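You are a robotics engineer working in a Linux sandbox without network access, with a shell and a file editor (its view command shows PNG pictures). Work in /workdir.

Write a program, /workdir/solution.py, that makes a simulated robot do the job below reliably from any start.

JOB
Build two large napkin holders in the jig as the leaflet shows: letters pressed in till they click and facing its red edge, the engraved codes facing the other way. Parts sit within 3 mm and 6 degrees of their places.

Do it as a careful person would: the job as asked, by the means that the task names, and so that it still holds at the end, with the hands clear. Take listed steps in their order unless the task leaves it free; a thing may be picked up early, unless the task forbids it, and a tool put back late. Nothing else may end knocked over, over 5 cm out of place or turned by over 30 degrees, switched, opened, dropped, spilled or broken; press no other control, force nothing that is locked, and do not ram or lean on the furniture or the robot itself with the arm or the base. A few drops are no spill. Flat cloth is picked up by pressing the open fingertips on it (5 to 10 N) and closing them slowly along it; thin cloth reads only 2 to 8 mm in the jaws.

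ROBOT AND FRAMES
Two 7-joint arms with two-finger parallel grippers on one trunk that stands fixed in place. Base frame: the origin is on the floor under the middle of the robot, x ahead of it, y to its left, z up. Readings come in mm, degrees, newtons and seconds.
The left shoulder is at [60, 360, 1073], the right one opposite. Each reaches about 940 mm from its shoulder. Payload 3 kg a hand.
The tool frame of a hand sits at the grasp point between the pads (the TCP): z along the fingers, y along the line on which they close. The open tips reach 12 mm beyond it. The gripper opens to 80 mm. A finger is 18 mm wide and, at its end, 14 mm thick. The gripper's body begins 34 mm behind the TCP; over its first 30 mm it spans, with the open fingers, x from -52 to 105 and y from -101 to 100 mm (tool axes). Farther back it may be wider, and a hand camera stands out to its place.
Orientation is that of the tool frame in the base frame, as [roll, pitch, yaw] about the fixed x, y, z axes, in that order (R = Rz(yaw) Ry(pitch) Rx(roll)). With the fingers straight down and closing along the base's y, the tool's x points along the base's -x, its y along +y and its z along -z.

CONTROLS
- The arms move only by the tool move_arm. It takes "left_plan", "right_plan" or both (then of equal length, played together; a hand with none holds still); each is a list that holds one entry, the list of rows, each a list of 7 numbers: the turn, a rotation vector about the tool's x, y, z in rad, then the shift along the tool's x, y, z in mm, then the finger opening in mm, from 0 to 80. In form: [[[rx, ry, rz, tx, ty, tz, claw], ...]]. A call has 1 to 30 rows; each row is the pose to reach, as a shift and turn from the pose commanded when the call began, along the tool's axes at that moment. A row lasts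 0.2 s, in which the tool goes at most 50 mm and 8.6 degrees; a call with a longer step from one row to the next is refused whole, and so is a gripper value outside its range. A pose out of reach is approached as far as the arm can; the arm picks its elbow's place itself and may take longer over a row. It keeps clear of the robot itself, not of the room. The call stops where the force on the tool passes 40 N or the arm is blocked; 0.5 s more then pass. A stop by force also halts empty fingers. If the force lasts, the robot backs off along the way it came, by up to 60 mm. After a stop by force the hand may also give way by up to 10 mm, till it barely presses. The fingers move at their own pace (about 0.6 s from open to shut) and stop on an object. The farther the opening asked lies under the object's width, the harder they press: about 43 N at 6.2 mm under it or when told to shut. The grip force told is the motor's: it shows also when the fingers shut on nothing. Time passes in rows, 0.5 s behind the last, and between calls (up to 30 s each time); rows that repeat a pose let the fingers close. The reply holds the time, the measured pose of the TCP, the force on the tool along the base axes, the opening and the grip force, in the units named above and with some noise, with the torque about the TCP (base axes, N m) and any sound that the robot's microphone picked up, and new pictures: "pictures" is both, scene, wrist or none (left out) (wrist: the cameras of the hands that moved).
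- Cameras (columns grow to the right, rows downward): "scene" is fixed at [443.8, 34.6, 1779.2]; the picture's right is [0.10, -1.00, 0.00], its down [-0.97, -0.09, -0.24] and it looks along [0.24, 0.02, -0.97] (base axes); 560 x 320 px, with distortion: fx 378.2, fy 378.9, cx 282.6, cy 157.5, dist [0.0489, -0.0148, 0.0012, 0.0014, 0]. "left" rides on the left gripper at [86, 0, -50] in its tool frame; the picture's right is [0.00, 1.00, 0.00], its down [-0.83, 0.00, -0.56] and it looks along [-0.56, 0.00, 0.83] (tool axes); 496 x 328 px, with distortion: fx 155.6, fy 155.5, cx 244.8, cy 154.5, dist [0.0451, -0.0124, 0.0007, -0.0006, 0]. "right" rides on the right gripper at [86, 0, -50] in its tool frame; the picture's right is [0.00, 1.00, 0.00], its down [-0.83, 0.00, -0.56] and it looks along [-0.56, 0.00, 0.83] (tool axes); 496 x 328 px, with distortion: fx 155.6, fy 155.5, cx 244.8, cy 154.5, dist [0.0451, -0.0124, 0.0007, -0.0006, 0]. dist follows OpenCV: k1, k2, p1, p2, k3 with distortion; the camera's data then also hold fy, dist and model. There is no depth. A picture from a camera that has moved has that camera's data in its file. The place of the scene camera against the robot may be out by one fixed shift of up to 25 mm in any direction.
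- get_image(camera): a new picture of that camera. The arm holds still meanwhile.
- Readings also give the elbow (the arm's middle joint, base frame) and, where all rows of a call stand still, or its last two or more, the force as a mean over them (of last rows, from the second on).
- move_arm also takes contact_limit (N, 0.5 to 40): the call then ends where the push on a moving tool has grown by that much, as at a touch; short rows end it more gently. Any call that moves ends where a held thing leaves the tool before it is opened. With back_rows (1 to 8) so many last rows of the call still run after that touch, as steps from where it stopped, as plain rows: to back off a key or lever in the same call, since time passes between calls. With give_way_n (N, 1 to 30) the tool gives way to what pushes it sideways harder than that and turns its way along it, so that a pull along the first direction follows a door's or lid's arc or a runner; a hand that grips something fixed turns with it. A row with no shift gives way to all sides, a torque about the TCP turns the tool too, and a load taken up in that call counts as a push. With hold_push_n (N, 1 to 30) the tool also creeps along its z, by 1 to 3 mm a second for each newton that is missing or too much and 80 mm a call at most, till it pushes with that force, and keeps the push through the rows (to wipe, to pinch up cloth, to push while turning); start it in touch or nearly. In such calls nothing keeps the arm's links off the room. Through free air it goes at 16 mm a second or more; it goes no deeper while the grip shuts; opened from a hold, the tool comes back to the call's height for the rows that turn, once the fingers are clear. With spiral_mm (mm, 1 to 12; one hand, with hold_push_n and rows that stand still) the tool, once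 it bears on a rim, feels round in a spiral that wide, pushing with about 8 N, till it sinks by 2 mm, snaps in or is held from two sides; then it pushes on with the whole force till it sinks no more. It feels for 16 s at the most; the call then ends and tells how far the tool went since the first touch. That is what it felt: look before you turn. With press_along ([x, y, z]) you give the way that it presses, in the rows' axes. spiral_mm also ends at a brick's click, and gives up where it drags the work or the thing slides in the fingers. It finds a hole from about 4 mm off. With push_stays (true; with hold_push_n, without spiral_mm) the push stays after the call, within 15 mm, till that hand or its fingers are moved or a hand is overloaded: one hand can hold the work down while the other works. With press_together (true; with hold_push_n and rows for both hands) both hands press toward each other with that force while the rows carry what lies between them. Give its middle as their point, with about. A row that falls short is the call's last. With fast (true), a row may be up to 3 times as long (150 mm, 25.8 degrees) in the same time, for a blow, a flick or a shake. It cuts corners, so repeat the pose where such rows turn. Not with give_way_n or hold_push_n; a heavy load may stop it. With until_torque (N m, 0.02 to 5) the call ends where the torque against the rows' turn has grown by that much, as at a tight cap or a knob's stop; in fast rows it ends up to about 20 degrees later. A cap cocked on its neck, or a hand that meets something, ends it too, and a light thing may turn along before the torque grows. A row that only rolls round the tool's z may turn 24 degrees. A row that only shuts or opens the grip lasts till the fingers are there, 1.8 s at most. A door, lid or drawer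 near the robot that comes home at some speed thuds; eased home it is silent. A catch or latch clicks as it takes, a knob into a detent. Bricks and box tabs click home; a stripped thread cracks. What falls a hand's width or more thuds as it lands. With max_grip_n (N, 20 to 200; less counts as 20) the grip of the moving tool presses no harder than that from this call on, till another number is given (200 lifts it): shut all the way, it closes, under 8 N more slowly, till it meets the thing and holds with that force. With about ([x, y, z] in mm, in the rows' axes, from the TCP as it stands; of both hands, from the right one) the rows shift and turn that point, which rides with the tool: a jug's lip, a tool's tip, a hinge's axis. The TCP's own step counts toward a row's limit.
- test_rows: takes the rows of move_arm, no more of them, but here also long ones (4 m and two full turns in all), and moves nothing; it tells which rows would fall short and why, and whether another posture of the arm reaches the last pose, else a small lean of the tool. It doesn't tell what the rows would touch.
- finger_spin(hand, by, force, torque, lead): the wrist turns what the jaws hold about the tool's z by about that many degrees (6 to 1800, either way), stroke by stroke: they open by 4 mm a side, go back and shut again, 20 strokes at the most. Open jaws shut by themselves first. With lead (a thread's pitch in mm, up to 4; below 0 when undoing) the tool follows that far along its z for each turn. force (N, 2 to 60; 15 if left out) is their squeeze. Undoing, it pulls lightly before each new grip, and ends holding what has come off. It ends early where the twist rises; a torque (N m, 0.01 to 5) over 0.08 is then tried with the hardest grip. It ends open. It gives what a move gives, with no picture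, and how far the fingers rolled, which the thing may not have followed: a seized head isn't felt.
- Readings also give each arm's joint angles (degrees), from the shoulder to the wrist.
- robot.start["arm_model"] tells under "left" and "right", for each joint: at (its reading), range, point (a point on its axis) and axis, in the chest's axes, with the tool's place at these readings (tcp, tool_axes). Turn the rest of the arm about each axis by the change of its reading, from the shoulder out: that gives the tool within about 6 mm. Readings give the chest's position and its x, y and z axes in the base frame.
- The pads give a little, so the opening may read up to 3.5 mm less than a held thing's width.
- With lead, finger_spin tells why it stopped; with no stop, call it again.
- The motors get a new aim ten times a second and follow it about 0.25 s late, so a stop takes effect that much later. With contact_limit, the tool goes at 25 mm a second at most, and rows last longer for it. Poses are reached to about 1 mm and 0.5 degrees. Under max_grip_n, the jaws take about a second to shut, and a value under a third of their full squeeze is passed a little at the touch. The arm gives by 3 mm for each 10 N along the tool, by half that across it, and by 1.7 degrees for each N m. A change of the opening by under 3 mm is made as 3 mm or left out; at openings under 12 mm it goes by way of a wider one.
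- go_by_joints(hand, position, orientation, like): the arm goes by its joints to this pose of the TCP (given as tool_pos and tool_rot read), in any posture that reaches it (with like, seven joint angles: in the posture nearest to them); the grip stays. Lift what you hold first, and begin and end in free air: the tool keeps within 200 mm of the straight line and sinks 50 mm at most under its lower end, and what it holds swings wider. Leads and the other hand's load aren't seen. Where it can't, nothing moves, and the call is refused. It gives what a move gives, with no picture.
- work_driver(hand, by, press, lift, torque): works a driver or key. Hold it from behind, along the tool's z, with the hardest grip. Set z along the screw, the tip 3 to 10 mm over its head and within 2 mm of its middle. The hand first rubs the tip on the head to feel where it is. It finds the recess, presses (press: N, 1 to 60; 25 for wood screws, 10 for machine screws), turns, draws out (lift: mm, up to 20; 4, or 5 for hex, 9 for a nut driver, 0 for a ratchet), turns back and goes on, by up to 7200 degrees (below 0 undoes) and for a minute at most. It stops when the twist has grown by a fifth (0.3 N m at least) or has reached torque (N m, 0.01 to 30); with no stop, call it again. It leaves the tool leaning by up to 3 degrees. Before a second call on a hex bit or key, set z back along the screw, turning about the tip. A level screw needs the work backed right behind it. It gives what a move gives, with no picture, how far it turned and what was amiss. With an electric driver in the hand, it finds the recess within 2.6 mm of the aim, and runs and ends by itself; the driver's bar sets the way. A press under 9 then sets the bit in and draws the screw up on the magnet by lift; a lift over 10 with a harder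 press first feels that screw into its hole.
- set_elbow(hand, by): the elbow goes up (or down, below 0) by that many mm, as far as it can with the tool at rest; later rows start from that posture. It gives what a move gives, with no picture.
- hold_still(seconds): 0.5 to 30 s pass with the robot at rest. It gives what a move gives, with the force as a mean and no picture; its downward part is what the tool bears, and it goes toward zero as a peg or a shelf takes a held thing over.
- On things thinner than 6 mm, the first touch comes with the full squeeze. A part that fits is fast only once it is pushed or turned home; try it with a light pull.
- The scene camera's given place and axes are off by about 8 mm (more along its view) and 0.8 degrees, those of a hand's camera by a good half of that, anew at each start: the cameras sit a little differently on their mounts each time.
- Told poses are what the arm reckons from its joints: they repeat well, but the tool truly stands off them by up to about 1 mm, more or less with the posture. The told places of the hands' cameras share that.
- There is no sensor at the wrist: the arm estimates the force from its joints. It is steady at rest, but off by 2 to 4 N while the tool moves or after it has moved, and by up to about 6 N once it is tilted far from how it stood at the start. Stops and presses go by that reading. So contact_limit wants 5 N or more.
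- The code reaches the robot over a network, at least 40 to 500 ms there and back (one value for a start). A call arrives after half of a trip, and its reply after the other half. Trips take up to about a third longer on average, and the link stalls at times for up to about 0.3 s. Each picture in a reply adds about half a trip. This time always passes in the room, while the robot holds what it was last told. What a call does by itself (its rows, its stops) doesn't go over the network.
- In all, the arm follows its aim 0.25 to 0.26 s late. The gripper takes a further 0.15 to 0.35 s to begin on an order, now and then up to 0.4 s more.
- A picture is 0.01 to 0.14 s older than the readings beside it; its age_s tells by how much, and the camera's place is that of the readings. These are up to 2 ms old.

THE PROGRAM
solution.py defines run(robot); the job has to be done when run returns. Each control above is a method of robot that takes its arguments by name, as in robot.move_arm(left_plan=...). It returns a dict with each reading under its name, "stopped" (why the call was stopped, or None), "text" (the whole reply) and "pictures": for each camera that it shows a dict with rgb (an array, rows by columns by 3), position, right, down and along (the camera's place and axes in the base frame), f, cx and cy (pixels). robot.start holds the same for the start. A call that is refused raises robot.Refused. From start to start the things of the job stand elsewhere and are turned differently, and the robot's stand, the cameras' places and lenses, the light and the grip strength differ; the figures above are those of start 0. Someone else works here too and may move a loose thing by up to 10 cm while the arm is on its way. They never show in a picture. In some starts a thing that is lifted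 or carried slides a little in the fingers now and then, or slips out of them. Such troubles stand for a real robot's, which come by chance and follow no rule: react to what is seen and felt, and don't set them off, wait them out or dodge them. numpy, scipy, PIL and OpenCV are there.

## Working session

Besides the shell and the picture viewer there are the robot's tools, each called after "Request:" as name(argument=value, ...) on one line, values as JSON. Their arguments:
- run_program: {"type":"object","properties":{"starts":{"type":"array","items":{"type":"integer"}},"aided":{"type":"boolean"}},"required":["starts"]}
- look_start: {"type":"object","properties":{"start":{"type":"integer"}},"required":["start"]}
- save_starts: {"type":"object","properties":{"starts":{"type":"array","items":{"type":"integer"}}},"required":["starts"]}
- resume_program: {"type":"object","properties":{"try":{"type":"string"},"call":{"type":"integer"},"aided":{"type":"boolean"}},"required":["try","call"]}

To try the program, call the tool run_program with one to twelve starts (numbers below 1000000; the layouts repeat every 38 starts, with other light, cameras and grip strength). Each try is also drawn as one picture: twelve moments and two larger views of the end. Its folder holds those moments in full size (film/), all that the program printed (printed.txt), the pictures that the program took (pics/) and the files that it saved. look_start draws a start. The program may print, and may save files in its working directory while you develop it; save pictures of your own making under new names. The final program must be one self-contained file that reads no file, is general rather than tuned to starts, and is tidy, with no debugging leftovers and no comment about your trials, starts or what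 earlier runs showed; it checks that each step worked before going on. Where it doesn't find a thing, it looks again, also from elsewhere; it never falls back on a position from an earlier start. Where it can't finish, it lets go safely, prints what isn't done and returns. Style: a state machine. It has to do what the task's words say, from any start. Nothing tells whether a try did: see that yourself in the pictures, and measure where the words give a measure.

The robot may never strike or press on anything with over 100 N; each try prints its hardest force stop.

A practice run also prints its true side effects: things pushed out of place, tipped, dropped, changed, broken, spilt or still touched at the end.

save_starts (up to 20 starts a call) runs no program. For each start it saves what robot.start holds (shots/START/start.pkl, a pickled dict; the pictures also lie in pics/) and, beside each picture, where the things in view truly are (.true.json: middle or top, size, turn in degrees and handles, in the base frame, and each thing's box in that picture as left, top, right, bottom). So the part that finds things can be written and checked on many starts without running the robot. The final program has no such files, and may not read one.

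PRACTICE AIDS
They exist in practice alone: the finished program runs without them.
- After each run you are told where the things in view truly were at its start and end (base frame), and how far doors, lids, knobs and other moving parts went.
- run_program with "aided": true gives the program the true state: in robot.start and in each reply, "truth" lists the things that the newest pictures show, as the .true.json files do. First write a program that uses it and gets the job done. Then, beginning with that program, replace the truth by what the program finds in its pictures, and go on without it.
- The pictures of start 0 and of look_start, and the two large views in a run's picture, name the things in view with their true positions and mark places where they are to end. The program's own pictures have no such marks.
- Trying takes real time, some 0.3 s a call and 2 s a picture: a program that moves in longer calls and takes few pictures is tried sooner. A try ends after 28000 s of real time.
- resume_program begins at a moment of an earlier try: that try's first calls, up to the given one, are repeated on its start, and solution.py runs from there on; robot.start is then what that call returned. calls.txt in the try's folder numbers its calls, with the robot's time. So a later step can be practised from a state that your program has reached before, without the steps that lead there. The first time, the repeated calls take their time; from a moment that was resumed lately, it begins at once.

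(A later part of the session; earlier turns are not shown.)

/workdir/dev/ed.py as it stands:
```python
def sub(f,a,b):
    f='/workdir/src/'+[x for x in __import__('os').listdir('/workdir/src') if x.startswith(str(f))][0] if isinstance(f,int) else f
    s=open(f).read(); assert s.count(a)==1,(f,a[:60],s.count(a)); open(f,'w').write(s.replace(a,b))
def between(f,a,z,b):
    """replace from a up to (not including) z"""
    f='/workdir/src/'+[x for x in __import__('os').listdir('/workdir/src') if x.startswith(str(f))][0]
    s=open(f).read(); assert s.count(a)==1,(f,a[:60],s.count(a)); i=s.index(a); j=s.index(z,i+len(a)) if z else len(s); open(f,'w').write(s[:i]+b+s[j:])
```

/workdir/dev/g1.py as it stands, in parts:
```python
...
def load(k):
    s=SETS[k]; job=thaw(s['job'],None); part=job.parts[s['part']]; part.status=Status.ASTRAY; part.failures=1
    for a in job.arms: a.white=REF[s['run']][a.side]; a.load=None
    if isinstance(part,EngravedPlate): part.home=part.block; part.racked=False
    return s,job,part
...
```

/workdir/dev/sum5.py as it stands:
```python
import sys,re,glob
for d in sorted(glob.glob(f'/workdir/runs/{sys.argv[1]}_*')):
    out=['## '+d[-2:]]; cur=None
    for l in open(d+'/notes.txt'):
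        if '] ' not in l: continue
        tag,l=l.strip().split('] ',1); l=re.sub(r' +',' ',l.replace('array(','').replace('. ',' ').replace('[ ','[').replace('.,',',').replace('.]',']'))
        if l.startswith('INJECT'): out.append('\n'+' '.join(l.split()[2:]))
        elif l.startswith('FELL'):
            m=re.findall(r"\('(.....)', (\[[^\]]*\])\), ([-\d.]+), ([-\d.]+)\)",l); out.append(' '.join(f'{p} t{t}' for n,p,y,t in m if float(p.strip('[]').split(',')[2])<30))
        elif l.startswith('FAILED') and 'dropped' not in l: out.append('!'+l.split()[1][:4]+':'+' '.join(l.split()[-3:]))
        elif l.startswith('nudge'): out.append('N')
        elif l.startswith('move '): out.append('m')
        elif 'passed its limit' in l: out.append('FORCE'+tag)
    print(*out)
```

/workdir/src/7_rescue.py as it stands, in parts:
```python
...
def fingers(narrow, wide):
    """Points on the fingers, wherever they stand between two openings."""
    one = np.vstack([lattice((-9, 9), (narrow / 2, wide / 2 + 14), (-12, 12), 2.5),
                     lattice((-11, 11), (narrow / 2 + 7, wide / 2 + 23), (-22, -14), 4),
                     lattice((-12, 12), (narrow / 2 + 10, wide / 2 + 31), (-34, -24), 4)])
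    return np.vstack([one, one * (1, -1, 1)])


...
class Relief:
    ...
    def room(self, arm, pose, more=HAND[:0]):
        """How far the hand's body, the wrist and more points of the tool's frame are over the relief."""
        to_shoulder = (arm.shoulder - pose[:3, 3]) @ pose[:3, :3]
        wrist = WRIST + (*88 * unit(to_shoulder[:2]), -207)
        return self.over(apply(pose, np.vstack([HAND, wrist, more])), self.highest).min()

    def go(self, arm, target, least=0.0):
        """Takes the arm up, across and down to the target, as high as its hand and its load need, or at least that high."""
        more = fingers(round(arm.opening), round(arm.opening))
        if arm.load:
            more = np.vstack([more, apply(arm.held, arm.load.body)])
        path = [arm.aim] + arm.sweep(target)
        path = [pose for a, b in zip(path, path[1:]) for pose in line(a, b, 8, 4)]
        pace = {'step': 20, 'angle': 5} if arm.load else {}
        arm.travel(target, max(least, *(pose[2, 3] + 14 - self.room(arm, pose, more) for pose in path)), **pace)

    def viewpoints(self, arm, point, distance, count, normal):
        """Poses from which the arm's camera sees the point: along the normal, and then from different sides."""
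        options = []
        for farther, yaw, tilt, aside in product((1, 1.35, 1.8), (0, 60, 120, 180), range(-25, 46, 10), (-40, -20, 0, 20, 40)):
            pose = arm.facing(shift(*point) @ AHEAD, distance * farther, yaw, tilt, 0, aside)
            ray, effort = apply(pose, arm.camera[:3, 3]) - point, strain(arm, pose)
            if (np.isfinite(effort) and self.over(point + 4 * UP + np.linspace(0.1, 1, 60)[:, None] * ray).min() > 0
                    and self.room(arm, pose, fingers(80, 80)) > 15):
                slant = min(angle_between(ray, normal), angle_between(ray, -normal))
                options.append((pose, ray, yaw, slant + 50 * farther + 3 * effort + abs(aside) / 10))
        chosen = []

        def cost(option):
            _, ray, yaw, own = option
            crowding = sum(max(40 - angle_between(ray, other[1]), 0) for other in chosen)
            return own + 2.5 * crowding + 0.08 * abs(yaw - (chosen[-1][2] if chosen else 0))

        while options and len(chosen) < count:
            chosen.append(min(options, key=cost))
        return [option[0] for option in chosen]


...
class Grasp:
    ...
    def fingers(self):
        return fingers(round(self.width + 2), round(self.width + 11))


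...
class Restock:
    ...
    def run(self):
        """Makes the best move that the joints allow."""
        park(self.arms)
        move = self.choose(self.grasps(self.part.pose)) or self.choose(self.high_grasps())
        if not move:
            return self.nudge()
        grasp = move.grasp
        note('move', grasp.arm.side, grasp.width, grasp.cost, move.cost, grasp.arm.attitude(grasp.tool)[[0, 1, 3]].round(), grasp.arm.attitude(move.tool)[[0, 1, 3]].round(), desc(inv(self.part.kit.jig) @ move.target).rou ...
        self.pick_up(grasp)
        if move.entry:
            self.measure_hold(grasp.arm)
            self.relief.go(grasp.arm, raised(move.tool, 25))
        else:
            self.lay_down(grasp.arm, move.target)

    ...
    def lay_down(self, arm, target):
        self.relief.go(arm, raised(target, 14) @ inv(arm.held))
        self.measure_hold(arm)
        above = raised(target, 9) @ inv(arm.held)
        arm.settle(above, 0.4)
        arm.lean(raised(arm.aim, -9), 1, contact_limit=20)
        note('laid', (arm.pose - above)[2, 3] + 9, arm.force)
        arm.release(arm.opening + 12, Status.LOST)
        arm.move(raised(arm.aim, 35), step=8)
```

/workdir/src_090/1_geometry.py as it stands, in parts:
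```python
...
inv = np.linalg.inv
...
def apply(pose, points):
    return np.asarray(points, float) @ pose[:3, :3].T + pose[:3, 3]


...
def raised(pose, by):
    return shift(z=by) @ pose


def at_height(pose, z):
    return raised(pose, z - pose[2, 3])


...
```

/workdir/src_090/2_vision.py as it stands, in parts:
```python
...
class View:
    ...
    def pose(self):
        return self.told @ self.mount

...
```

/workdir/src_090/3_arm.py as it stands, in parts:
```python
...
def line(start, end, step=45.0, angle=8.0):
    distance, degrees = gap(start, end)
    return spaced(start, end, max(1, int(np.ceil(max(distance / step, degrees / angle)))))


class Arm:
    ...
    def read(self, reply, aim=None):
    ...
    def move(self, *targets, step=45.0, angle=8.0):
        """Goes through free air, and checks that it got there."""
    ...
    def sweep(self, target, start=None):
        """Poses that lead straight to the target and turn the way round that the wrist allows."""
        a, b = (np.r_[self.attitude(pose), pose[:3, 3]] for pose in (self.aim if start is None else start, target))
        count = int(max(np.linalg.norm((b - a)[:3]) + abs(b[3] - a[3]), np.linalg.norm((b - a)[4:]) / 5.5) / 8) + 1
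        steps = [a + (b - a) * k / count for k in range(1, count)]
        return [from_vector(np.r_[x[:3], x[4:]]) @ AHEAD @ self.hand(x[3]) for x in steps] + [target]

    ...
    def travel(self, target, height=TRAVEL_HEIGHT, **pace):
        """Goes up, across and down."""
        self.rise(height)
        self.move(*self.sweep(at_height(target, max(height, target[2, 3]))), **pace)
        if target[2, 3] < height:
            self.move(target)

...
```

```bash
cd /workdir && cat src/3_arm.py
```

```text
# ---------------------------------------------------------------- the arms

class Failed(Exception):
    """A step did not work."""


class Unreached(Failed):
    """The joints did not allow a move."""


AHEAD = turn('z', -90)          # a frame in which v points away from the robot
TRAVEL_HEIGHT = 905.0
LONGEST_STRETCH = 715.0
WRIST_DOWN = np.array((20, 15, 0, 120, 0, 55, -120))            # postures, as joint angles
WRIST_AHEAD = np.array((30, 25, -5, 125, -135, 45, -20))
WRIST_INWARD = np.array((15, 0, 0, 135, 65, 35, 75))
WRIST_ROUND = np.array((45, 35, -38, 110, -20, 52, 110))
WRIST_LEANING = np.array((10, 20, -5, 115, 45, 55, -115))
SWING = ((0, 0, 0), (65, -35, 35), (50, 0, 55), (30, 0, 72), (0, 0, 75))     # from down to ahead: heading, yaw, tilt
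WOBBLE = [shift(*(2.0 * (1 - k / 17) * np.array([np.cos(2.1 * k), np.sin(2.1 * k), (-1) ** k]))) for k in range(18)]


def by_corner(pose, side):
    """The tool's pose that puts a corner of the fingertips, toward the camera (1) or away from it (-1), at `pose`."""
    return pose @ shift(-9 * side, 0, -12)


def spaced(start, end, count):
    """Evenly spaced poses after `start`, up to `end`."""
    vector = to_vector(inv(start) @ end)
    return [start @ from_vector(vector * k / count) for k in range(1, count + 1)]


def line(start, end, step=45.0, angle=8.0):
    distance, degrees = gap(start, end)
    return spaced(start, end, max(1, int(np.ceil(max(distance / step, degrees / angle)))))


class Arm:
    """One arm. `aim` is the pose last commanded and `pose` the one last measured.
    `load` is the part in the hand and `held` its pose in the tool's frame."""

    def __init__(self, robot, side):
        self.robot, self.side = robot, side
        self.sign = 1 if side == 'left' else -1
        self.chest, self.model = shift(*robot.start['chest position']), robot.start['arm_model'][side]
        self.shoulder = apply(self.chest, self.model['point'][0])
        self.mount, self.white = np.eye(4), np.ones(3, np.float32)
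        self.claw, self.clicks = 80.0, 0
        self.load = self.held = None
        self.staging = (560, self.sign * 220, 1010)
        self.parking = shift(430, self.sign * 370, 1000) @ AHEAD @ self.hand(45)
        self.read(robot.start)
        self.aim = self.pose
        self.camera = inv(self.pose) @ camera_pose(robot.start['pictures'][side])

    def read(self, reply, aim=None):
        self.pose = shift(*reply[f'{self.side}_tool_pos']) @ turn('xyz', reply[f'{self.side}_tool_rot'])
        self.force = np.array(reply[f'{self.side}_ft_force'])
        self.opening = reply[f'{self.side}_gripper_width']
        self.joints = np.array(reply[f'{self.side}_joint angles'])
        self.reply, self.stopped = reply, reply['stopped']
        self.aim = self.pose if self.stopped else aim
        self.clicks += 'snap' in reply['text']
        if self.load and (self.opening < 2 or 'left the tool' in reply['text']):
            self.unload(Status.LOST)
            raise Failed(f'it slipped out of the {self.side} hand')

    # ------------------------------------------------------------ poses

    def hand(self, yaw=0.0, tilt=0.0, lean=0.0):
        """An orientation in a frame with w up. At zero the fingers point down and close along u,
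        with the camera toward v. Yaw turns the camera outward, lean tips the fingers inward and
        tilt tips them toward v."""
        return turn('zyx', (self.sign * yaw, -self.sign * lean, tilt)) @ turn('xz', (180, 90))

    def pinch(self, u, v, depth, tilt):
        """The tool's pose on a face: closing along u, its lowest edge at (u, v) and that deep."""
        return by_corner(shift(u, v, -depth) @ self.hand(0, tilt), 1 if tilt < 0 else -1)

    def attitude(self, pose):
        """How far the fingers are swung from straight down, as a rotation vector, and the yaw."""
        swing = unit(np.array([pose[1, 2], -pose[0, 2], 0])) * np.degrees(np.arccos(np.clip(-pose[2, 2], -1, 1)))
        yaw = self.sign * heading(from_vector(np.r_[-swing, 0, 0, 0]) @ pose)
        return np.r_[swing, (yaw + 55) % 360 - 55]

    def stretch(self, pose):
        """The distance from the shoulder to the wrist at this pose."""
        to_wrist = (self.shoulder - pose[:3, 3]) @ pose[:3, :3] + (0, 0, 207)
        return np.hypot(to_wrist[2], np.hypot(*to_wrist[:2]) - 88)

    def bend(self, pose):
        """How far the wrist is bent down from the forearm at this pose, with the elbow up."""
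        reach, stretch = apply(pose, (0, 0, -207)) - self.shoulder, np.clip(self.stretch(pose), 100, LONGEST_STRETCH)
        dip = np.arctan2(-reach[2], np.hypot(*reach[:2])) + np.arccos((393 ** 2 + stretch ** 2 - 327 ** 2) / (2 * 393 * stretch))
        return np.degrees(np.arctan2(-pose[2, 2], pose[:2, 2] @ unit(reach[:2])) - dip) - 14

    def forward(self, joints):
        """The tool's pose at these joint angles."""
        pose, tool = self.chest, shift(*self.model['tcp'])
        tool[:3, :3] = np.transpose(self.model['tool_axes'])
        for point, axis, angle in zip(np.array(self.model['point']), np.array(self.model['axis']), joints - self.model['at']):
            pose = pose @ shift(*point) @ from_vector(np.r_[axis * angle, 0, 0, 0]) @ shift(*-point)
        return pose @ tool

    def solve_joints(self, pose, posture):
        """The joint angles nearest to the posture that give the pose."""
        low, high = np.transpose(self.model['range']) + ((2,), (-2,))
        return least_squares(lambda q: np.r_[to_vector(inv(pose) @ self.forward(q)) * (3, 3, 3, 1, 1, 1), 0.003 * (q - posture)],
                             np.clip(posture, low + 1, high - 1), bounds=(low, high), max_nfev=60).x

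    def least_tilt(self, pose_at, start=0.0, limit=LONGEST_STRETCH - 10):
        """The smallest tilt from `start` on at which the arm reaches `pose_at(tilt)`."""
        for tilt in np.arange(start, max(start + 5, 70), 0.5):
            if self.stretch(pose_at(tilt)) <= limit:
                return tilt
        raise Failed(f'the {self.side} arm cannot reach that far')

    def facing(self, place, distance, yaw=0.0, tilt=0.0, lean=0.0, aside=0.0):
        """A pose from which the camera sees the place beside the fingers, or by an angle aside of there."""
        x, y, z = apply(turn('x', aside), (0.33 * distance, 0, -0.95 * distance))
        return place @ self.hand(yaw, tilt, lean) @ shift(x - 86, y, z + 50)

    def over(self, place, distance=130.0, yaw=0.0, tilt=20.0, lean=0.0):
        """Like `facing`, with more tilt where the reach asks for it."""
        tilt = self.least_tilt(lambda t: self.facing(place, distance, yaw, t, lean), tilt, LONGEST_STRETCH - 20)
        return self.facing(place, distance, yaw, tilt, lean)

    @property
    def turned_up(self):
        """Whether the wrist is turned over, so that the fingers can point ahead."""
        return self.joints[4] < -75 and self.aim[0, 2] > 0.7 and self.aim[2, 0] > 0.4

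    # ------------------------------------------------------------ motions

    def plan(self, poses):
        vectors = [to_vector(inv(self.aim) @ pose) for pose in poses]
        return {f'{self.side}_plan': [[[float(x) for x in (*np.radians(v[:3]), *v[3:], self.claw)] for v in vectors]]}

    def reaches(self, *targets):
        """Whether the joints allow a sweep through these poses."""
        poses = [pose for a, b in zip((self.aim,) + targets, targets) for pose in self.sweep(b, a)[::-4][::-1]]
        text = self.robot.test_rows(**self.plan(poses))['text']  # note
        if 'every row is in reach' not in text: note('unreached', len(targets), self.attitude(targets[-1]).round(), extra(text)[:110])
        return 'every row is in reach' in text  # note
        return 'every row is in reach' in self.robot.test_rows(**self.plan(poses))['text']

    def play(self, poses, claw=None, **options):
        """Goes through the poses. False if something stopped the arm."""
        self.claw = self.claw if claw is None else claw
        for k in range(0, len(poses), 20):
            self.read(self.robot.move_arm(**self.plan(poses[k:k + 20]), **options), poses[k:k + 20][-1])
            if self.stopped:
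                return False
        return True

    def play_with(self, other, poses, others):
        """Goes through the poses while the other arm goes through its own."""
        moved = self.play(poses, **other.plan(others))
        other.read(self.reply, others[-1])
        return moved

    def move(self, *targets, step=45.0, angle=8.0):
        """Goes through free air, and checks that it got there."""
        for _ in range(2):
            poses = [p for a, b in zip((self.aim,) + targets, targets) for p in line(a, b, step, angle)]
            if not self.play(poses + poses[-1:]):
                raise Failed(f'the {self.side} arm was stopped ({self.stopped})')
            distance, degrees = gap(self.aim, self.pose)
            if distance < 6 and degrees < 2:
                return
            note('off', to_vector(inv(self.aim) @ self.pose))
            self.aim, targets = self.pose, targets[-1:]
        raise Unreached(f'the {self.side} arm did not get to its pose')

    def sweep(self, target, start=None):
        """Poses that lead straight to the target and turn the way round that the wrist allows."""
        a, b = (np.r_[self.attitude(pose), pose[:3, 3]] for pose in (self.aim if start is None else start, target))
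        count = int(max(np.linalg.norm((b - a)[:3]) + abs(b[3] - a[3]), np.linalg.norm((b - a)[4:]) / 5.5) / 8) + 1
        steps = [a + (b - a) * k / count for k in range(1, count)]
        return [from_vector(np.r_[x[:3], x[4:]]) @ AHEAD @ self.hand(x[3]) for x in steps] + [target]

    def rise(self, height):
        if self.aim[2, 3] < height - 1:
            self.move(at_height(self.aim, height))

    def travel(self, target, height=TRAVEL_HEIGHT, **pace):
        """Goes up, across and down."""
        self.rise(height)
        self.move(*self.sweep(at_height(target, max(height, target[2, 3]))), **pace)
        if target[2, 3] < height:
            self.move(target)

    def by_joints(self, pose, posture):
        """Goes to the pose by the joints, in the posture nearest to that one. False if there is no way."""
        angles = Rotation.from_matrix(pose[:3, :3]).as_euler('xyz', degrees=True)
        try:
            reply = self.robot.go_by_joints(hand=self.side, position=pose[:3, 3].tolist(), orientation=angles.tolist(),
                                            like=self.solve_joints(pose, posture).tolist())
        except self.robot.Refused as e:
            note('refused', desc(pose), e)
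            return False
        self.read(reply, pose)
        note('joints', self.side, self.joints.round(), '%.1f' % self.robot.dt)
        if self.stopped:
            raise Failed(f'the {self.side} arm was stopped ({self.stopped})')
        return True

    def repose(self, point, orientation, posture):
        """Goes to a point in free air, and there by the joints to that orientation and posture."""
        for x, outward, z in ((0, 0, 0), (-20, 30, 20), (20, -30, 30), (0, 60, 50)):
            spot = np.add(point, (x, self.sign * outward, z))
            with suppress(Unreached):
                self.move(placed(self.aim, spot))
            if self.by_joints(placed(orientation, spot), posture):
                return
        raise Failed(f'the {self.side} wrist found no way to turn over')

    def by_steps(self, poses, posture):
        """Turns the wrist through poses at one place to a posture, in steps so short that the fingers stay near it."""
        self.move(*self.sweep(poses[0]))
        postures = np.linspace(self.joints, posture, len(poses))
        if not all(self.by_joints(pose, posture) for pose, posture in zip(poses[1:], postures[1:])):
            self.repose(raised(self.aim, 110)[:3, 3], poses[-1], posture)

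    def swing(self, place, up):
        """Turns the fingers from down to ahead, or back."""
        poses = [place @ turn('z', self.sign * outward) @ self.hand(yaw, tilt) for outward, yaw, tilt in SWING]
        self.by_steps(poses if up else poses[::-1], WRIST_AHEAD if up else WRIST_DOWN - (0, 0, 0, 0, 0, 0, 45))

    def turn_up(self):
        if not self.turned_up:
            self.repose(self.staging, AHEAD @ self.hand(0, 70), WRIST_AHEAD)

    def park(self):
        """Takes the arm out of the way, in its plain posture."""
        if gap(self.aim, self.parking)[0] > 1:
            with suppress(Unreached):
                self.rise(960)
                if self.turned_up:
                    self.move(shift(*self.staging) @ AHEAD @ self.hand(0, 70))
            self.repose(self.staging, self.parking, WRIST_DOWN)
            self.move(self.parking)

    def stand_off(self):
        """Takes the arm so far out that the other can work on its side."""
        far = shift(-130, self.sign * 240, 90) @ self.parking
        if gap(self.aim, far)[0] > 1:
            self.park()
            self.move(far)

    def lean(self, target, step=1.5, **options):
        """Goes toward a target that lies a little inside something. Gives the pose at which it rests."""
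        self.play(line(self.aim, target, step, 2.0) + [target] * 2, **options)
        return self.pose

    def wobble(self, target):
        """Goes to the target in fading wobbles, which free the joints of their friction."""
        self.move(*[target @ offset for offset in WOBBLE])

    def settle(self, target, tolerance=0.35, point=(0, 0, 0)):
        """Brings a point of the tool's frame to rest where the target has it.
        The error that is left after a wobble is the arm's sag, and goes into `aim`."""
        for k in range(6):
            self.wobble(target)
            error = apply(self.pose, point) - apply(target, point)
            if gap(self.pose, target)[1] > 0.7:
                self.aim = self.pose
            elif (np.abs(error) < tolerance).all():
                break
            else:
                self.aim = shift(*error / (k + 1)) @ self.aim

    def touch(self, place, v, tilt):
        """The pose of a level face, at the height at which the shut fingertips feel it."""
        tips = self.pinch(0, v, 0, tilt)
        self.move(raised(place, 3) @ tips)
        for depth in (2.5, 4.5, 6.5):
            felt = at_height(place, (self.lean(raised(place, -depth) @ tips, 1) @ inv(tips))[2, 3])
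            note('touch', (felt - place)[2, 3], self.force)
            if (felt - place)[2, 3] > 1.3 - depth:
                break
        self.move(raised(felt, 8) @ tips)
        return felt

    # ------------------------------------------------------------ the fingers and the camera

    def grip(self, opening, force=200):
        """Opens or shuts the fingers."""
        self.play([self.aim] * 3, opening, max_grip_n=force)

    def seize(self, part, pose, width, slack=0.0):
        """Shuts the fingers on the part at that pose, and checks that they hold something of that width."""
        before = self.claw
        self.grip(0, part.grip_force)
        note('seize', part.name, self.opening, width)
        if not width - 3.5 - slack < self.opening < width + 2 + slack:
            self.grip(min(max(before, width + 8), 80))
            raise Failed(f'the {self.side} hand did not get hold of it')
        self.load, self.held = part, inv(self.pose) @ pose
        part.status = Status.HELD

    def unload(self, status):
        self.load.pose, self.load.status = self.pose @ self.held, status
        self.load = None

    def release(self, opening, status):
        """Lets go of the load, which then has that status."""
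        self.unload(status)
        self.grip(min(opening, 80))

    def look(self):
        """Comes to rest and takes a picture."""
        self.play([self.aim], pictures='wrist')
        return View(self.reply['pictures'][self.side], self.pose @ self.camera, self.mount, self.white, self.pose, self.opening)


def park(arms):
    """Parks the arms, first the one that is most in the other's way."""
    for arm in sorted(arms, key=lambda arm: arm.sign * arm.aim[1, 3] - 300 * arm.turned_up):
        arm.park()
```

```bash
cd /workdir && cat src/6_chars.py; head -20 src/1_geometry.py
```

```text
# ---------------------------------------------------------------- the characters

@dataclass(frozen=True)
class Glyph:
    """`tray` is its place as (outward, v) in the jig's frame, `seat` its place on the plate and
    `holes` numbers its two holes, the upper one first. `pinch` is the grip for Arm.pinch and
    `width` its width.

    There is no room for a finger between two characters. So one that goes in `beside` the one
    before it is pinched just under its face, hung in its holes, with its top and its right side
    ahead by the angles `askew`, and then pressed home with a fingertip.

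    One that lies too near the standing plate for the hand is first `moved` along its rails."""
    name: str
    shape: Shape
    tray: tuple
    seat: tuple
    holes: tuple
    pinch: tuple
    width: float
    askew: tuple
    beside: bool
    moved: tuple = ()

    @property
    def digit(self):
        return self.pinch[3] < 0

    @property
    def pins(self):
        """Where the pins stand on the back."""
        return DRILLED.holes[list(self.holes)] - (*self.seat, THICKNESS)


GLYPHS = (
    Glyph('first 8', DIGIT_8, (105, -197.5), (-23.12, -20.84), (4, 5), (0, 8.8, 4.6, -28), 19.25, (0.5, 0), False),
    Glyph('5', DIGIT_5, (157, -197.5), (-0.73, -20.9), (6, 7), (-0.5, 12.6, 1.9, -24), 18.8, (1.5, 3.5), True),
    Glyph('last 8', DIGIT_8, (53, -197.5), (21.9, -20.84), (8, 9), (0, 7.7, 3.3, -28), 19.25, (1, 3), True),
    Glyph('K', LETTER_K, (141, -129.5), (-20.32, 24.74), (0, 1), (-3.95, -6.4, 4.5, 9), 26.7, (1, 0), False),
    Glyph('N', LETTER_N, (69, -129.5), (19.27, 24.47), (2, 3), (0, -2, 2.4, 7), 38.55, (1.5, 1.5), True, (8.2, -11.5)),
)
TRIES = (                       # offsets at which the pins are tried on the holes
    (0, 0.2), (0, -1.0), (0, 1.4), (0, -2.2), (0, 2.6), (0, -3.4), (1.2, 0.2), (-1.2, 0.2))
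WIGGLE = (1, 1, 1, -1, -1, -1, 1, 1, -1, -1, 0)
LIGHT_GRIP = 20


class Character(Part):
    grip_force, tries_per_grip, give = LIGHT_GRIP, 1, 10

    def __init__(self, kit, glyph):
        self.glyph, self.plate = glyph, kit.front
        self.rails = kit.place(*glyph.tray, TRAY_TOP)
        self.pin = shift(*glyph.pins[0] - (0, 0, PIN_LENGTH / 2))
        self.gripped = None
        super().__init__(kit, glyph.name, glyph.shape, self.rails @ shift(*glyph.moved), kit.front)
        self.body = np.vstack([self.body, glyph.pins - (0, 0, PIN_LENGTH)])
        if glyph.moved:
            self.pose, self.status = self.rails, Status.ASTRAY

    @property
    def seat(self):
        return self.plate.pose @ shift(*self.glyph.seat, THICKNESS)

    @property
    def due(self):
        before = self.kit.characters[GLYPHS.index(self.glyph) - 1]
        return super().due and (not self.glyph.beside or before.status in (Status.FITTED, Status.LEFT))

    def turning_place(self):
        return self.kit.place(100, -150, 62)

    def find(self):
        arm, shape = self.arm, self.shape
        self.plate.stand_by()
        pinch = arm.pinch(*self.glyph.pinch)
        camera = apply(pinch, arm.camera[:3, 3])
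        arm.grip(0)
        place, views = self.home, []
        for spot in ((0, 32, 62), (0, 75, 62)) if self.glyph.digit else ((0, 0, 125), (0, 45, 115)):
            arm.travel(place @ shift(*(spot - camera)) @ pinch, 0 if views or arm.aim[2, 3] < 870 else 870)
            views.append(arm.look())
            if len(views) == 1:
                guesses = [place] + [pose for _, pose in views[0].search(shape, place, 12, range(-24, 25, 6), 2.0)[:2]]
                place = max((Fit(shape, views, guess, FLAT) for guess in guesses), key=lambda fit: fit.share).pose
        self.accept(Fit(shape, views, place, LYING[:5] + (2,)), 0.6)
        if gap(self.home, self.pose)[0] > 7 or gap(self.home, self.pose)[1] > 10:
            self.status = Status.ASTRAY
            raise Failed('it does not lie on its rails')

    def take(self):
        """Feels the height of the face, and pinches the character from its rails."""
        arm, glyph = self.arm, self.glyph
        _, v, _, tilt = glyph.pinch
        pinch = arm.pinch(*glyph.pinch)
        place = arm.touch(levelled(self.pose), 0 if glyph.digit else v, tilt)
        arm.grip(glyph.width + (17 if self.shape is LETTER_K else 11))
        arm.move(raised(place, 8) @ pinch)
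        arm.settle(place @ pinch, (0.35, 0.35, 0.2))
        arm.grip(glyph.width - 0.55)
        error = to_vector(pinch @ inv(arm.pose) @ place)
        note('grip', error)
        arm.seize(self, place, glyph.width)
        arm.held = self.gripped = inv(pinch) @ shift(0, *error[4:])
        arm.move(raised(arm.aim, 30), step=15)

    def measure_hold(self, view):
        """Checks that the character is still near where it was gripped, and notes where it is."""
        arm = self.arm
        pose = arm.pose @ self.gripped
        if self.glyph.digit:
            pin = pose @ self.pin @ turn('x', -90)
            quality, seen = view.search(PIN, pin, 5, (0,), 5.0)[0]
            error = to_vector(inv(pose) @ seen @ inv(pin) @ pose)
            good, held = quality > 0.4 and np.abs(error).max() < 1.3, shift(error[3], 0, error[5])
        else:
            fit = Fit(self.shape, [view], pose, FLAT, 10)
            quality, error = fit.share, to_vector(inv(pose) @ fit.pose)
            slid = np.abs(error).max() > 1.3
            good, held = quality > (0.6 if slid else 0.3) and np.abs(error).max() < 6, from_vector(error * (0, 0, slid, 1, slid, 0))
        note('in hand', error[2:], quality, arm.opening)
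        if not good:
            raise Failed('it has slid in the fingers')
        arm.held = self.gripped @ held

    def presented(self, w, u=0.0, v=0.0, roll=0.0, tuck=0.0):
        """The arm's pose with the held character's face that far from the plate at its upper pin."""
        pitch, yaw = self.glyph.askew
        plate = self.plate.leaning(self.plate.pose, min(self.plate.lean(self.plate.pose), 1.0))
        place = placed(plate, apply(self.seat, (u, v, w - THICKNESS))) @ turn('z', roll)
        return place @ self.pin @ turn('xy', (tuck - pitch, yaw)) @ inv(self.pin) @ inv(self.arm.held)

    def install(self):
        """Takes the held character to the plate and presses it in till it clicks."""
        arm, plate = self.arm, self.plate
        arm.swing(self.turning_place(), up=True)
        arm.move(self.presented(70))
        plate.pose = plate.see(arm.look())
        arm.move(self.presented(50))
        plate.back()
        clicks = arm.clicks
        for u, v in TRIES:
            arm.move(self.presented(30), step=8)
            view = arm.look()
            self.measure_hold(view)
            plate.pose = plate.see(view, (-0.5, 1.5))
            arm.settle(self.presented(12.5, u, v), 0.3)
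            note('before', u, v, truths(arm)[-1:])
            rest = arm.force
            arm.lean(self.presented(8.5, u, v), 1)
            if self.probe(u, v, rest):
                break
            arm.move(self.presented(14, u, v), step=3)
        else:
            raise Failed('its pins did not find their holes')
        if self.glyph.beside:
            self.press_home(rest)
        else:
            arm.grip(0)
            self.push(lambda w: self.presented(w, u, v), 5, rest, 26)
        if arm.clicks == clicks:
            raise Failed('it did not click')
        if arm.load:
            arm.release(self.glyph.width + 9, Status.FITTED)
        self.pose, self.status = self.seat, Status.FITTED
        self.back_off()

    def probe(self, u, v, rest):
        """Pushes the held character lightly, and wiggles it where it sticks. True if it is then deep enough to
        stay in its holes. A digit is also tipped till its lower pin is as deep as the upper."""
        arm, digit, w, wiggled = self.arm, self.glyph.digit, 6.0, False
        for _ in range(4):
            arm.lean(self.presented(w, u, v), 1)
            force = (rest - arm.force)[0]
            plate = self.plate.see(arm.look(), (-2, 0), 0.5)
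            depth = apply(inv(plate) @ arm.pose @ arm.held, (*self.pin[:2, 3], 0))[2]
            note('hang', w, 'force', force, 'kin', apply(inv(self.plate.pose) @ arm.pose @ arm.held, (*self.pin[:2, 3], 0))[2], 'depth', depth)
            if depth < 7.2 or force > 4 and (wiggled or not 7.6 < depth < (8.5 if digit else 9.5)):
                break
            if force > 4:
                wiggled = arm.play([self.presented(w, u, v, way * (1.5 if digit else 0.8)) for way in WIGGLE])
            else:
                w -= min(depth - 6, 2.5)
        if digit and depth < 7.6:
            arm.play([self.presented(w - 0.5, u, v, way, min(k / 2, 3)) for k, way in enumerate(WIGGLE)])
            if globals().get('TUCKLOOK'): note('tuck', (rest - arm.force)[0], arm.look().idx)
        return depth < (7.6 if digit else 8.2)

    def press_home(self, rest):
        """Lets go of the hung character and at once presses on it with the right fingertip."""
        arm, digit = self.arm, self.glyph.digit
        opening, clicks = self.glyph.width + 4.5, arm.clicks
        tips = shift(2, 2.5 * digit, -THICKNESS) @ turn('y', 4) @ arm.pinch(-opening / 2 - 13, 0, 0, -33 if digit else 5)

        def pose_at(w, way=0):
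            return self.seat @ shift(2.5 * way, way, w) @ tips

        back = self.drawn_back(12, (9 if digit else -9, 0, 12))
        arm.unload(Status.LOST)
        arm.play([arm.aim, *line(arm.aim, back, 3), back, *line(back, pose_at(12)), pose_at(12), pose_at(7), pose_at(5.5)], opening)
        self.push(pose_at, 4, rest, 24)
        for way in (1, -1):
            if arm.clicks == clicks:
                arm.lean(pose_at(9), 3)
                arm.lean(pose_at(3.5), 2)
                arm.lean(pose_at(3.5, way), 1)
                self.push(lambda w: pose_at(w, way), 2, rest, 25)

    def push(self, pose_at, start, rest, limit):
        """Goes toward the plate step by step, till a click or that force, and back.
        Meanwhile the helper comes forward as far as the push bends it back, which keeps the plate upright."""
        arm, helper, clicks = self.arm, self.helper, self.arm.clicks
        backing, sag, ahead = helper.aim, helper.pose - helper.aim, self.kit.jig[:3, 1]
        trace = []  # note
        for w in np.arange(start, -14, -1.5):
            bent = np.clip((helper.pose - helper.aim - sag)[:3, 3] @ ahead, 0, 5)
            moved = arm.play_with(helper, [pose_at(w)] * 3, [shift(*-bent * ahead) @ backing] * 3)
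            trace.append('%.0f' % (rest - arm.force)[0])  # note
            if not moved or arm.clicks > clicks or (rest - arm.force)[0] > limit:
                break
        note('push', *trace, 'w', w, 'click' * (arm.clicks > clicks), arm.stopped or '', 'bent %.1f' % bent)
        if globals().get('PUSHLOOK'): note('pushed', [(t['centre'], t['yaw'], t['tilt']) for t in arm.look().truth if 'drilled' in t['name'] and abs(t['centre'][1] - self.plate.pose[1, 3]) < 30], self.plate.pose[:3, 3].round(1))
        arm.play_with(helper, spaced(arm.aim, pose_at(5.5), 5), spaced(helper.aim, backing, 5))

    def drawn_back(self, w, point=(0, 0, 0)):
        """The arm's pose, moved away from the plate till that point of the tool is at least that far from it."""
        plate, aim = self.plate.pose, self.arm.aim
        return shift(*plate[:3, 2] * max(w - apply(inv(plate) @ aim, point)[2], 0)) @ aim

    def back_off(self):
        """Takes both hands away from the plate and turns the arm's hand down again."""
        arm = self.arm
        if not arm.turned_up:
            return super().back_off()
        arm.move(self.drawn_back(28), step=3)
        arm.move(self.drawn_back(55))
        self.plate.free()
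        arm.move(self.drawn_back(80))
        note('end', truths(arm))
        arm.swing(self.turning_place(), up=False)

    def signs(self, pose, views):
        """The pins are redder than the places that mirror them."""
        pins = np.array([pin + (u, v, -w) for pin in self.glyph.pins for u, v in oval(0, 0, 0.6, 0.6)[::3] for w in (1.5, 2.5, 3.5)])
        total = 0.0
        for view in views:
            if self.shape is DIGIT_8 and view.facing(self.shape, pose) < 0.25:
                red, _, light = view.hues()
                here, mirror = view.sample(np.clip(red, 0, 0.3) * np.clip(light / 0.15 - 1, 0, 1), apply(pose, [pins, pins * (-1, 1, 1)]))
                total += (here.mean() - mirror.mean() - 0.025) / 4
        return total

    def sites(self):
        """A digit can be gripped across any way, a letter only along or across its strokes."""
        found = [(self.site(0, 0), THICKNESS, 8)]
        angles = dict.fromkeys(range(0, 180, 15) if self.glyph.digit else (75, 105), 8 if self.shape is DIGIT_8 else 14)
        for angle, cost in {**angles, 0: 6 if self.shape is LETTER_K else 2, 90: 0}.items():
            turned = apply(turn('z', -angle), self.shape.points)
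            across = turned[np.abs(turned[:, 1]) < 9, 0]
            u, v, _ = apply(turn('z', angle), ((across.max() + across.min()) / 2, 0, 0))
            found.append((self.site(u, v, angle), np.ptp(across), cost))
        return found

    def remaining(self, poses):
        """A character can also be stood on its side."""
        slant, askew = np.degrees(np.arcsin(np.clip(np.abs(poses[:, 2, [2, 1]]), 0, 1))).T
        return np.where((slant < 9) & (askew < 13), 53 + slant / 2 + askew / 3, super().remaining(poses))
"""Builds two napkin holders in the jig, each kit with the arm on its side.

Lengths are in mm and angles in degrees. Poses are 4 x 4 matrices. The frame of a part has u to
the right and v upward as one reads it, and w out of its face, in which the origin lies. The
jig's frame has u to the right, v away from the red edge and w up from the pockets' floor.
"""
from collections import Counter
from contextlib import suppress
from dataclasses import dataclass
from enum import Enum, auto
from functools import lru_cache
from itertools import product

import cv2
import numpy as np
from scipy.ndimage import gaussian_filter1d, map_coordinates
from scipy.optimize import least_squares
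from scipy.spatial.distance import cdist
from scipy.spatial.transform import Rotation
```

```bash
cd /workdir && python3 dev/sum5.py 093 | tail -50; cat dev/k3.py; cat dev/inj3.py
```

```text
## 38 m !TAKE:the left hand m 
first 8 14.67 [-22, -36, 15] t90 m m !INST:find their holes !RECO:the left hand m m 
5 19.65 [ 4, -73, -3] t180 m m m m m m 
last 8 16.51 [ 1, -38, 11] t90 N N !SEAR:was not found
## 39 m 
first 8 22.73 [-42, -43, 11] t90 m m m 
5 20.34 [-22, -43, 11] t90 m m 
last 8 18.18 [22, -39, 15] t90 m m
## 40 m 
first 8 21.28 [-6, -42, 11] t90 m m 
5 15.91 [-27, -37, 11] t90 m m 
last 8 22.58 [ 0, -44, 11] t90 m m
## 42 m !INST:the right hand N m m 
first 8 17.14 [-45, -71, -3] t24 N m 
5 21.29 [ 1, -42, 15] t90 m m 
last 8 22.70 [-40, -46, 11] t90 !SEAR:was not found m !REST:the left hand !SEAR:was not found !SEAR:was not found !SEAR:was not found
## 43 m 
first 8 14.41 [-31, -84, 2] t90 m m 
5 18.38 [16, -68, -3] t23 m m 
last 8 16.29 [-2, -38, 11] t90 N N N N N m m m
## 44 m 
first 8 22.73 [-42, -44, 10] t90 m m m m 
5 16.95 [-2, -39, 14] t90 m m 
last 8 15.29 [19, -37, 14] t90 N !SEAR:was not found !SEAR:was not found
## 47 m 
first 8 18.93 [-26, -39, 14] t90 m m 
5 14.99 [21, -67, -4] t180 m m m m 
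last 8 15.35 [35, -32, 10] t90 N !SEAR:was not found N !SEAR:was not found
## 48 m !INST:the right hand N FORCE[291,50 m m 
first 8 19.27 [-22, -40, 15] t90 m m 
5 19.89 [33, -78, 0] t34 N m m 
last 8 20.58 [ 3, -41, 11] t90 N N m m m
## 49 m 
first 8 13.55 [-29, -90, -1] t22 m 
5 13.53 [-4, -85, -1] t34 m m m 
last 8 15.58 [ 3, -36, 10] t90 !RECO:to its pose !RECO:to its pose N N N !SEAR:was not found !SEAR:was not found !SEAR:was not found
## 50 m 
first 8 13.98 [-21, -35, 15] t90 m m m !INST:the right hand m m m 
5 22.69 [ 8, -75, -3] t180 m m m 
last 8 18.72 [ 3, -41, 11] t90 m m m m
exec(open('/workdir/dev/lib.py').read())
import time
Arm.reaches=lambda self,*t: True
def D(job,p): return '%s y%.0f t%.0f'%(apply(inv(job.kits[0].jig),p[:3,3]).round(0),heading(inv(job.kits[0].jig)@p),angle_between(p[:3,2],UP))
for a in sys.argv[1:]:
    run,name=a.split('/'); job=loadjob(run,name); part=job.part; part.failures=part.moves=0
    print('##',a,D(job,part.pose))
    for step in range(5):
        t=time.time(); r=Restock(part,job.kits,job.others()); G=r.grasps(part.pose); m=r.choose(G)
        if not m:
            d=r.drags(); print('  grasps',len(G),'drags',len(d),d and (round(d[0][0]),d[0][1].side,d[0][3],d[0][4].round()),'%.0fs'%(time.time()-t))
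            if not d: break
            part.pose=shift(*d[0][4])@part.pose; part.pose=raised(part.pose,-max(r.relief.over(apply(part.pose,part.body)).min(),0)); part.moves+=1; continue
        print('  %s w%.0f g%.0f c%.0f'%(m.grasp.arm.side,m.grasp.width,m.grasp.cost,m.cost),m.grasp.arm.attitude(m.grasp.tool)[[0,1,3]].round(),D(job,m.target),'ENTRY'*m.entry,[round(c) for _,c in r.outlooks],'%.0fs'%(time.time()-t))
        p=m.target
        if m.entry or min(gap(p,h)[0]+gap(p,h)[1] for h in part.homes())<3: break
        if abs(p[2,2])>0.16:
            f=aligned(p,2,UP if p[2,2]>0 else -UP); pv=part.body[apply(p,part.body)[:,2].argmin()]; p=shift(*apply(p,pv)-apply(f,pv))@f; p=raised(p,-r.relief.over(apply(p,part.body)).min())
        part.pose=p; part.moves+=1
LOUD=False
INJ=dict(rng=None,done=set(),side=None)
_mh=Character.measure_hold
def measure_hold(self,view):
    _mh(self,view)
    arm=self.arm
    if INJ['rng'] is None: INJ['rng']=np.random.default_rng(int(abs(arm.pose[:3,3]).sum()*1000))
    r=INJ['rng']
    if self.name not in INJ['done'] and (self.glyph.digit or r.random()<LETTERS):
        INJ['done'].add(self.name)
        w=r.uniform(13.5,23)
        arm.move(self.presented(w,r.uniform(-4,4),r.uniform(-2,2),r.uniform(-8,8)),step=5)
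        if w<12.5: arm.lean(self.presented(w,0,r.choice([-2.5,0,2.5])),1)
        note('INJECT',self.name,w)
        claw=arm.claw; arm.claw=arm.opening+4; arm.robot.move_arm(**arm.plan([arm.aim]*6))
        arm.unload(Status.LOST); arm.move(self.drawn_back(30),step=5)
        note('FELL',[(t['name'][-5:],apply(inv(self.kit.pocket),t['centre']).round(),t['yaw'],t['tilt']) for t in arm.look().truth if any(n in t['name'] for n in ('digit','letter')) and -100<apply(inv(self.kit.pocket),t['centre'])[1]])
        arm.grip(0)
        raise Failed('dropped')
    INJ['done'].add(self.name)
Character.measure_hold=measure_hold
_survey=Job.survey
def survey(self):
    s=_survey(self); k=self.kits[int(self.kits[0].jig[0,3]*100)%2]
    self.skip=[p for p in self.parts if p.kit is not k or p is k.rear or p is k.characters[3]]
    return s
Job.survey=survey
def choose(self):
    parts=[p for p in self.parts if p not in self.skip and not (p.name.endswith(' N') and p.status is Status.WAITING)]
    astray = [part for part in parts if part.status in (Status.ASTRAY, Status.LOST)]
    ready = [part for part in parts if part.status is Status.WAITING and part.due]
    self.part = min(astray + ready, key=lambda part: part.failures // 5, default=None)
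    return State.SEARCH if self.part in astray else State.FIND if self.part else State.DONE
Job.choose=choose
Job.report=lambda self: print('left: '+', '.join(p.name for p in self.parts if p.status is not Status.FITTED and p not in self.skip))
LETTERS=0.6; MOST_FAILURES=7
def cap(job,state):
    if job.robot.t>3300: raise Stop
HOOK['check']=cap
PUSHLOOK=False; TUCKLOOK=False
import warnings; warnings.filterwarnings('ignore')
```

```bash
cd /workdir && cat > /tmp/e1.py <<'EOF'
exec(open('/workdir/dev/ed.py').read())
between(7,"    def go(self, arm, target, least=0.0):","    def viewpoints(",'''    def course(self, arm, target):
        """The poses on the arm's way to the target, each at the height that its hand and its load need there."""
        more = fingers(round(arm.opening), round(arm.opening))
        if arm.load:
            more = np.vstack([more, apply(arm.held, arm.load.body)])
        path = [arm.aim] + arm.sweep(target)
        path = path[:1] + [pose for a, b in zip(path, path[1:]) for pose in line(a, b, 8, 4)]
        return [raised(pose, 14 - self.room(arm, pose, more)) for pose in path]

    def go(self, arm, target, least=0.0):
        """Takes the arm up, across and down to the target, at that height at least."""
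        arm.travel(target, max(least, *(pose[2, 3] for pose in self.course(arm, target))))

    def carry(self, arm, target):
        """Takes the load to the target in an arch that is no higher than it has to be."""
        course = self.course(arm, target)
        heights = maximum_filter1d([arm.aim[2, 3]] + [pose[2, 3] for pose in course[1:-1]] + [target[2, 3]], 1)
        heights = maximum_filter1d(np.maximum(heights, [pose[2, 3] for pose in course]), 7)
        heights = np.minimum(np.maximum.accumulate(heights), np.maximum.accumulate(heights[::-1])[::-1])
        arch = [at_height(pose, height) for pose, height in zip(course, heights)]
        arm.move(*arch[:-1:2], arch[-1], target, step=20)

''')
sub(7,'''        heights = maximum_filter1d([arm.aim[2, 3]] + [pose[2, 3] for pose in course[1:-1]] + [target[2, 3]], 1)
        heights = maximum_filter1d(np.maximum(heights, [pose[2, 3] for pose in course]), 7)
''','''        heights = maximum_filter1d([pose[2, 3] for pose in course], 7)
''')
sub(7,"self.relief.go(grasp.arm, raised(move.tool, 25))","self.relief.carry(grasp.arm, raised(move.tool, 25))")
sub(7,"self.relief.go(arm, raised(target, 14) @ inv(arm.held))","self.relief.carry(arm, raised(target, 14) @ inv(arm.held))")
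sub(1,"from scipy.ndimage import gaussian_filter1d, map_coordinates","from scipy.ndimage import gaussian_filter1d, map_coordinates, maximum_filter1d")
EOF
python3 /tmp/e1.py; grep -n "relief.go\|\.go(" src/*.py; cat dev/lib.py | head -60; grep -n "RESTOCK\|move \|FAILED\|nudge" runs/093_start42/notes.txt | tail -22
```

```text
src/7_rescue.py:211:                    self.relief.go(kit.arm, pose, kit.jig[2, 3] + 25 + 2 * self.size)
src/7_rescue.py:551:                self.relief.go(arm, raised(pose, 12))
src/7_rescue.py:571:        self.relief.go(arm, raised(above, 20))
import glob,pickle,json,sys
from PIL import Image, ImageDraw
exec(''.join(open(f).read() for f in sorted(glob.glob('/workdir/src/[1-9]_*.py'))+['/workdir/dev/dbg.py']))
np.set_printoptions(precision=2,suppress=True,linewidth=170)
def overlay(view,items,s=3,box_=None,gain=1.3):
    im=Image.fromarray(np.clip(view.rgb*255*gain*(0.75+.25*view.free[...,None]),0,255).astype(np.uint8)); im=im.resize((im.width*s,im.height*s),Image.BICUBIC); d=ImageDraw.Draw(im); allp=[]
    for shape,pose in items:
        for p in view.project(apply(pose,np.vstack([shape.points,shape.holes]))):
            x,y=(p+.5)*s; d.ellipse([x-1,y-1,x+.5,y+.5],fill=(0,255,255))
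            if p[0]>-500: allp.append((x,y))
    if box_ is True and allp:
        a=np.array(allp); lo=np.maximum(a.min(0)-20*s,0); hi=np.minimum(a.max(0)+20*s,im.size); im=im.crop((*lo.astype(int),*hi.astype(int)))
    return np.array(im)
def show(rows,f='/workdir/v/a.png'):
    R=[]
    for r in rows:
        H=max(i.shape[0] for i in r); R.append(np.hstack([np.pad(i,((0,H-i.shape[0]),(0,2),(0,0))) for i in r]))
    W=max(i.shape[1] for i in R); Image.fromarray(np.vstack([np.pad(i,((0,2),(0,W-i.shape[1]),(0,0))) for i in R])).save(f)
def desc(p): return np.r_[p[:3,3],Rotation.from_matrix(p[:3,:3]).as_euler('xyz',degrees=True)]
def loadlog(run):
    d=rundir(run); return pickle.load(open(d+'/log.pkl','rb'))
def mkview(l,mount=None,white=None): return View(l['cam'],l.get('told',camera_pose(l['cam'])),l['mount'] if mount is None else mount,l.get('white',np.ones(3,np.float32)) if white is None else white,l['pose'],l['w'])
def flat(view,plane,half,s,gain=1.4,step=10,pts=None):
    im,_=view.flatten(view.rgb,plane,half,s); im=Image.fromarray(np.clip(im*255*gain,0,255).astype(np.uint8)); d=ImageDraw.Draw(im); cx,cy=im.width//2,im.height//2
    if step:
        for u in range(-int(half[0])//step*step,int(half[0])+1,step):
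            for v in range(-int(half[1])//step*step,int(half[1])+1,step):
                r=1.5 if u==0 or v==0 else .6; d.ellipse([cx+u*s-r,cy-v*s-r,cx+u*s+r,cy-v*s+r],fill=(0,255,255))
            if u%(2*step)==0: d.text((cx+u*s,2),str(u),fill=(255,255,0))
        for v in range(-int(half[1])//step*step,int(half[1])+1,step):
            if v%(2*step)==0: d.text((2,cy-v*s),str(v),fill=(255,255,0))
    if pts is not None:
        for p in pts: d.ellipse([cx+p[0]*s-.8,cy-p[1]*s-.8,cx+p[0]*s+.8,cy-p[1]*s+.8],fill=(255,0,255))
    return np.array(im)
def loadjob(run,name):
    d=rundir(run); return thaw(pickle.load(open(d+'/check.pkl','rb'))[name][2],None)
def rundir(run):
    import os
    return f'/workdir/runs/{run}' if os.path.isdir(f'/workdir/runs/{run}') else sorted(glob.glob(f'/workdir/runs/{run}*'))[0]
71:[332,54] move right 27.00 3.26 32.02 [ 7. 10. -2.] [-0.  0.  0.] [ 96. -12.  16.  10.   0.   0.] False
81:[373,58] == RESTOCK:left_drilled_plate++ 594
83:[378,58] move right 27.00 2.06 2.06 [-0.  0.  0.] [-0. -0. -0.] [ 79. -16. 135.   0.   0.   0.] True
120:[472,72] FAILED INSTALL left first 8 dropped
132:[521,79] == RESTOCK:left_first_8 840
134:[526,79] nudge left [  0.  -0. 170.] [ -0. -25.   0.] 6.58
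147:[562,82] == RESTOCK:left_first_8+ 915
149:[567,82] move left 27.70 3.71 3.86 [ -2. -16. 173.] [ 8. -0. 90.] [-105. -198.   12.    0.    0.    0.] False
202:[718,99] FAILED INSTALL left 5 dropped
214:[767,106] == RESTOCK:left_5 1289
216:[772,106] move right 20.05 15.54 45.09 [  2. -48.  -3.] [-0.  8.  0.] [   0. -229.    6.   34.    0.    0.] False
226:[813,110] == RESTOCK:left_5+ 1383
228:[818,110] move left 27.68 2.66 3.19 [ 0.  0. 86.] [-15.   0.  90.] [-157. -197.   12.    0.    0.    0.] False
289:[979,130] FAILED INSTALL left last 8 dropped
324:[1293,186] FAILED SEARCH left last 8 it was not found
347:[1566,236] == RESTOCK:left_last_8 2528
349:[1571,236] move left 27.70 8.75 43.30 [  2. -30. 183.] [ -0. -16.   0.] [-219. -217.    3.   -0.   45.   90.] False
354:[1586,236] MOVE FAILED target [ 636.88  225.56  838.28 -179.97  -16.     -0.28] at [658.2 215.1 838.4 172.8 -16.3  24.1] q [   0.6   28.8   10.4  122.8  -34.8   13.5 -115.1]
355:[1586,236] FAILED RESTOCK left last 8 it slipped out of the left hand
381:[1845,283] FAILED SEARCH left last 8 it was not found
405:[2093,330] FAILED SEARCH left last 8 it was not found
428:[2342,377] FAILED SEARCH left last 8 it was not found
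```

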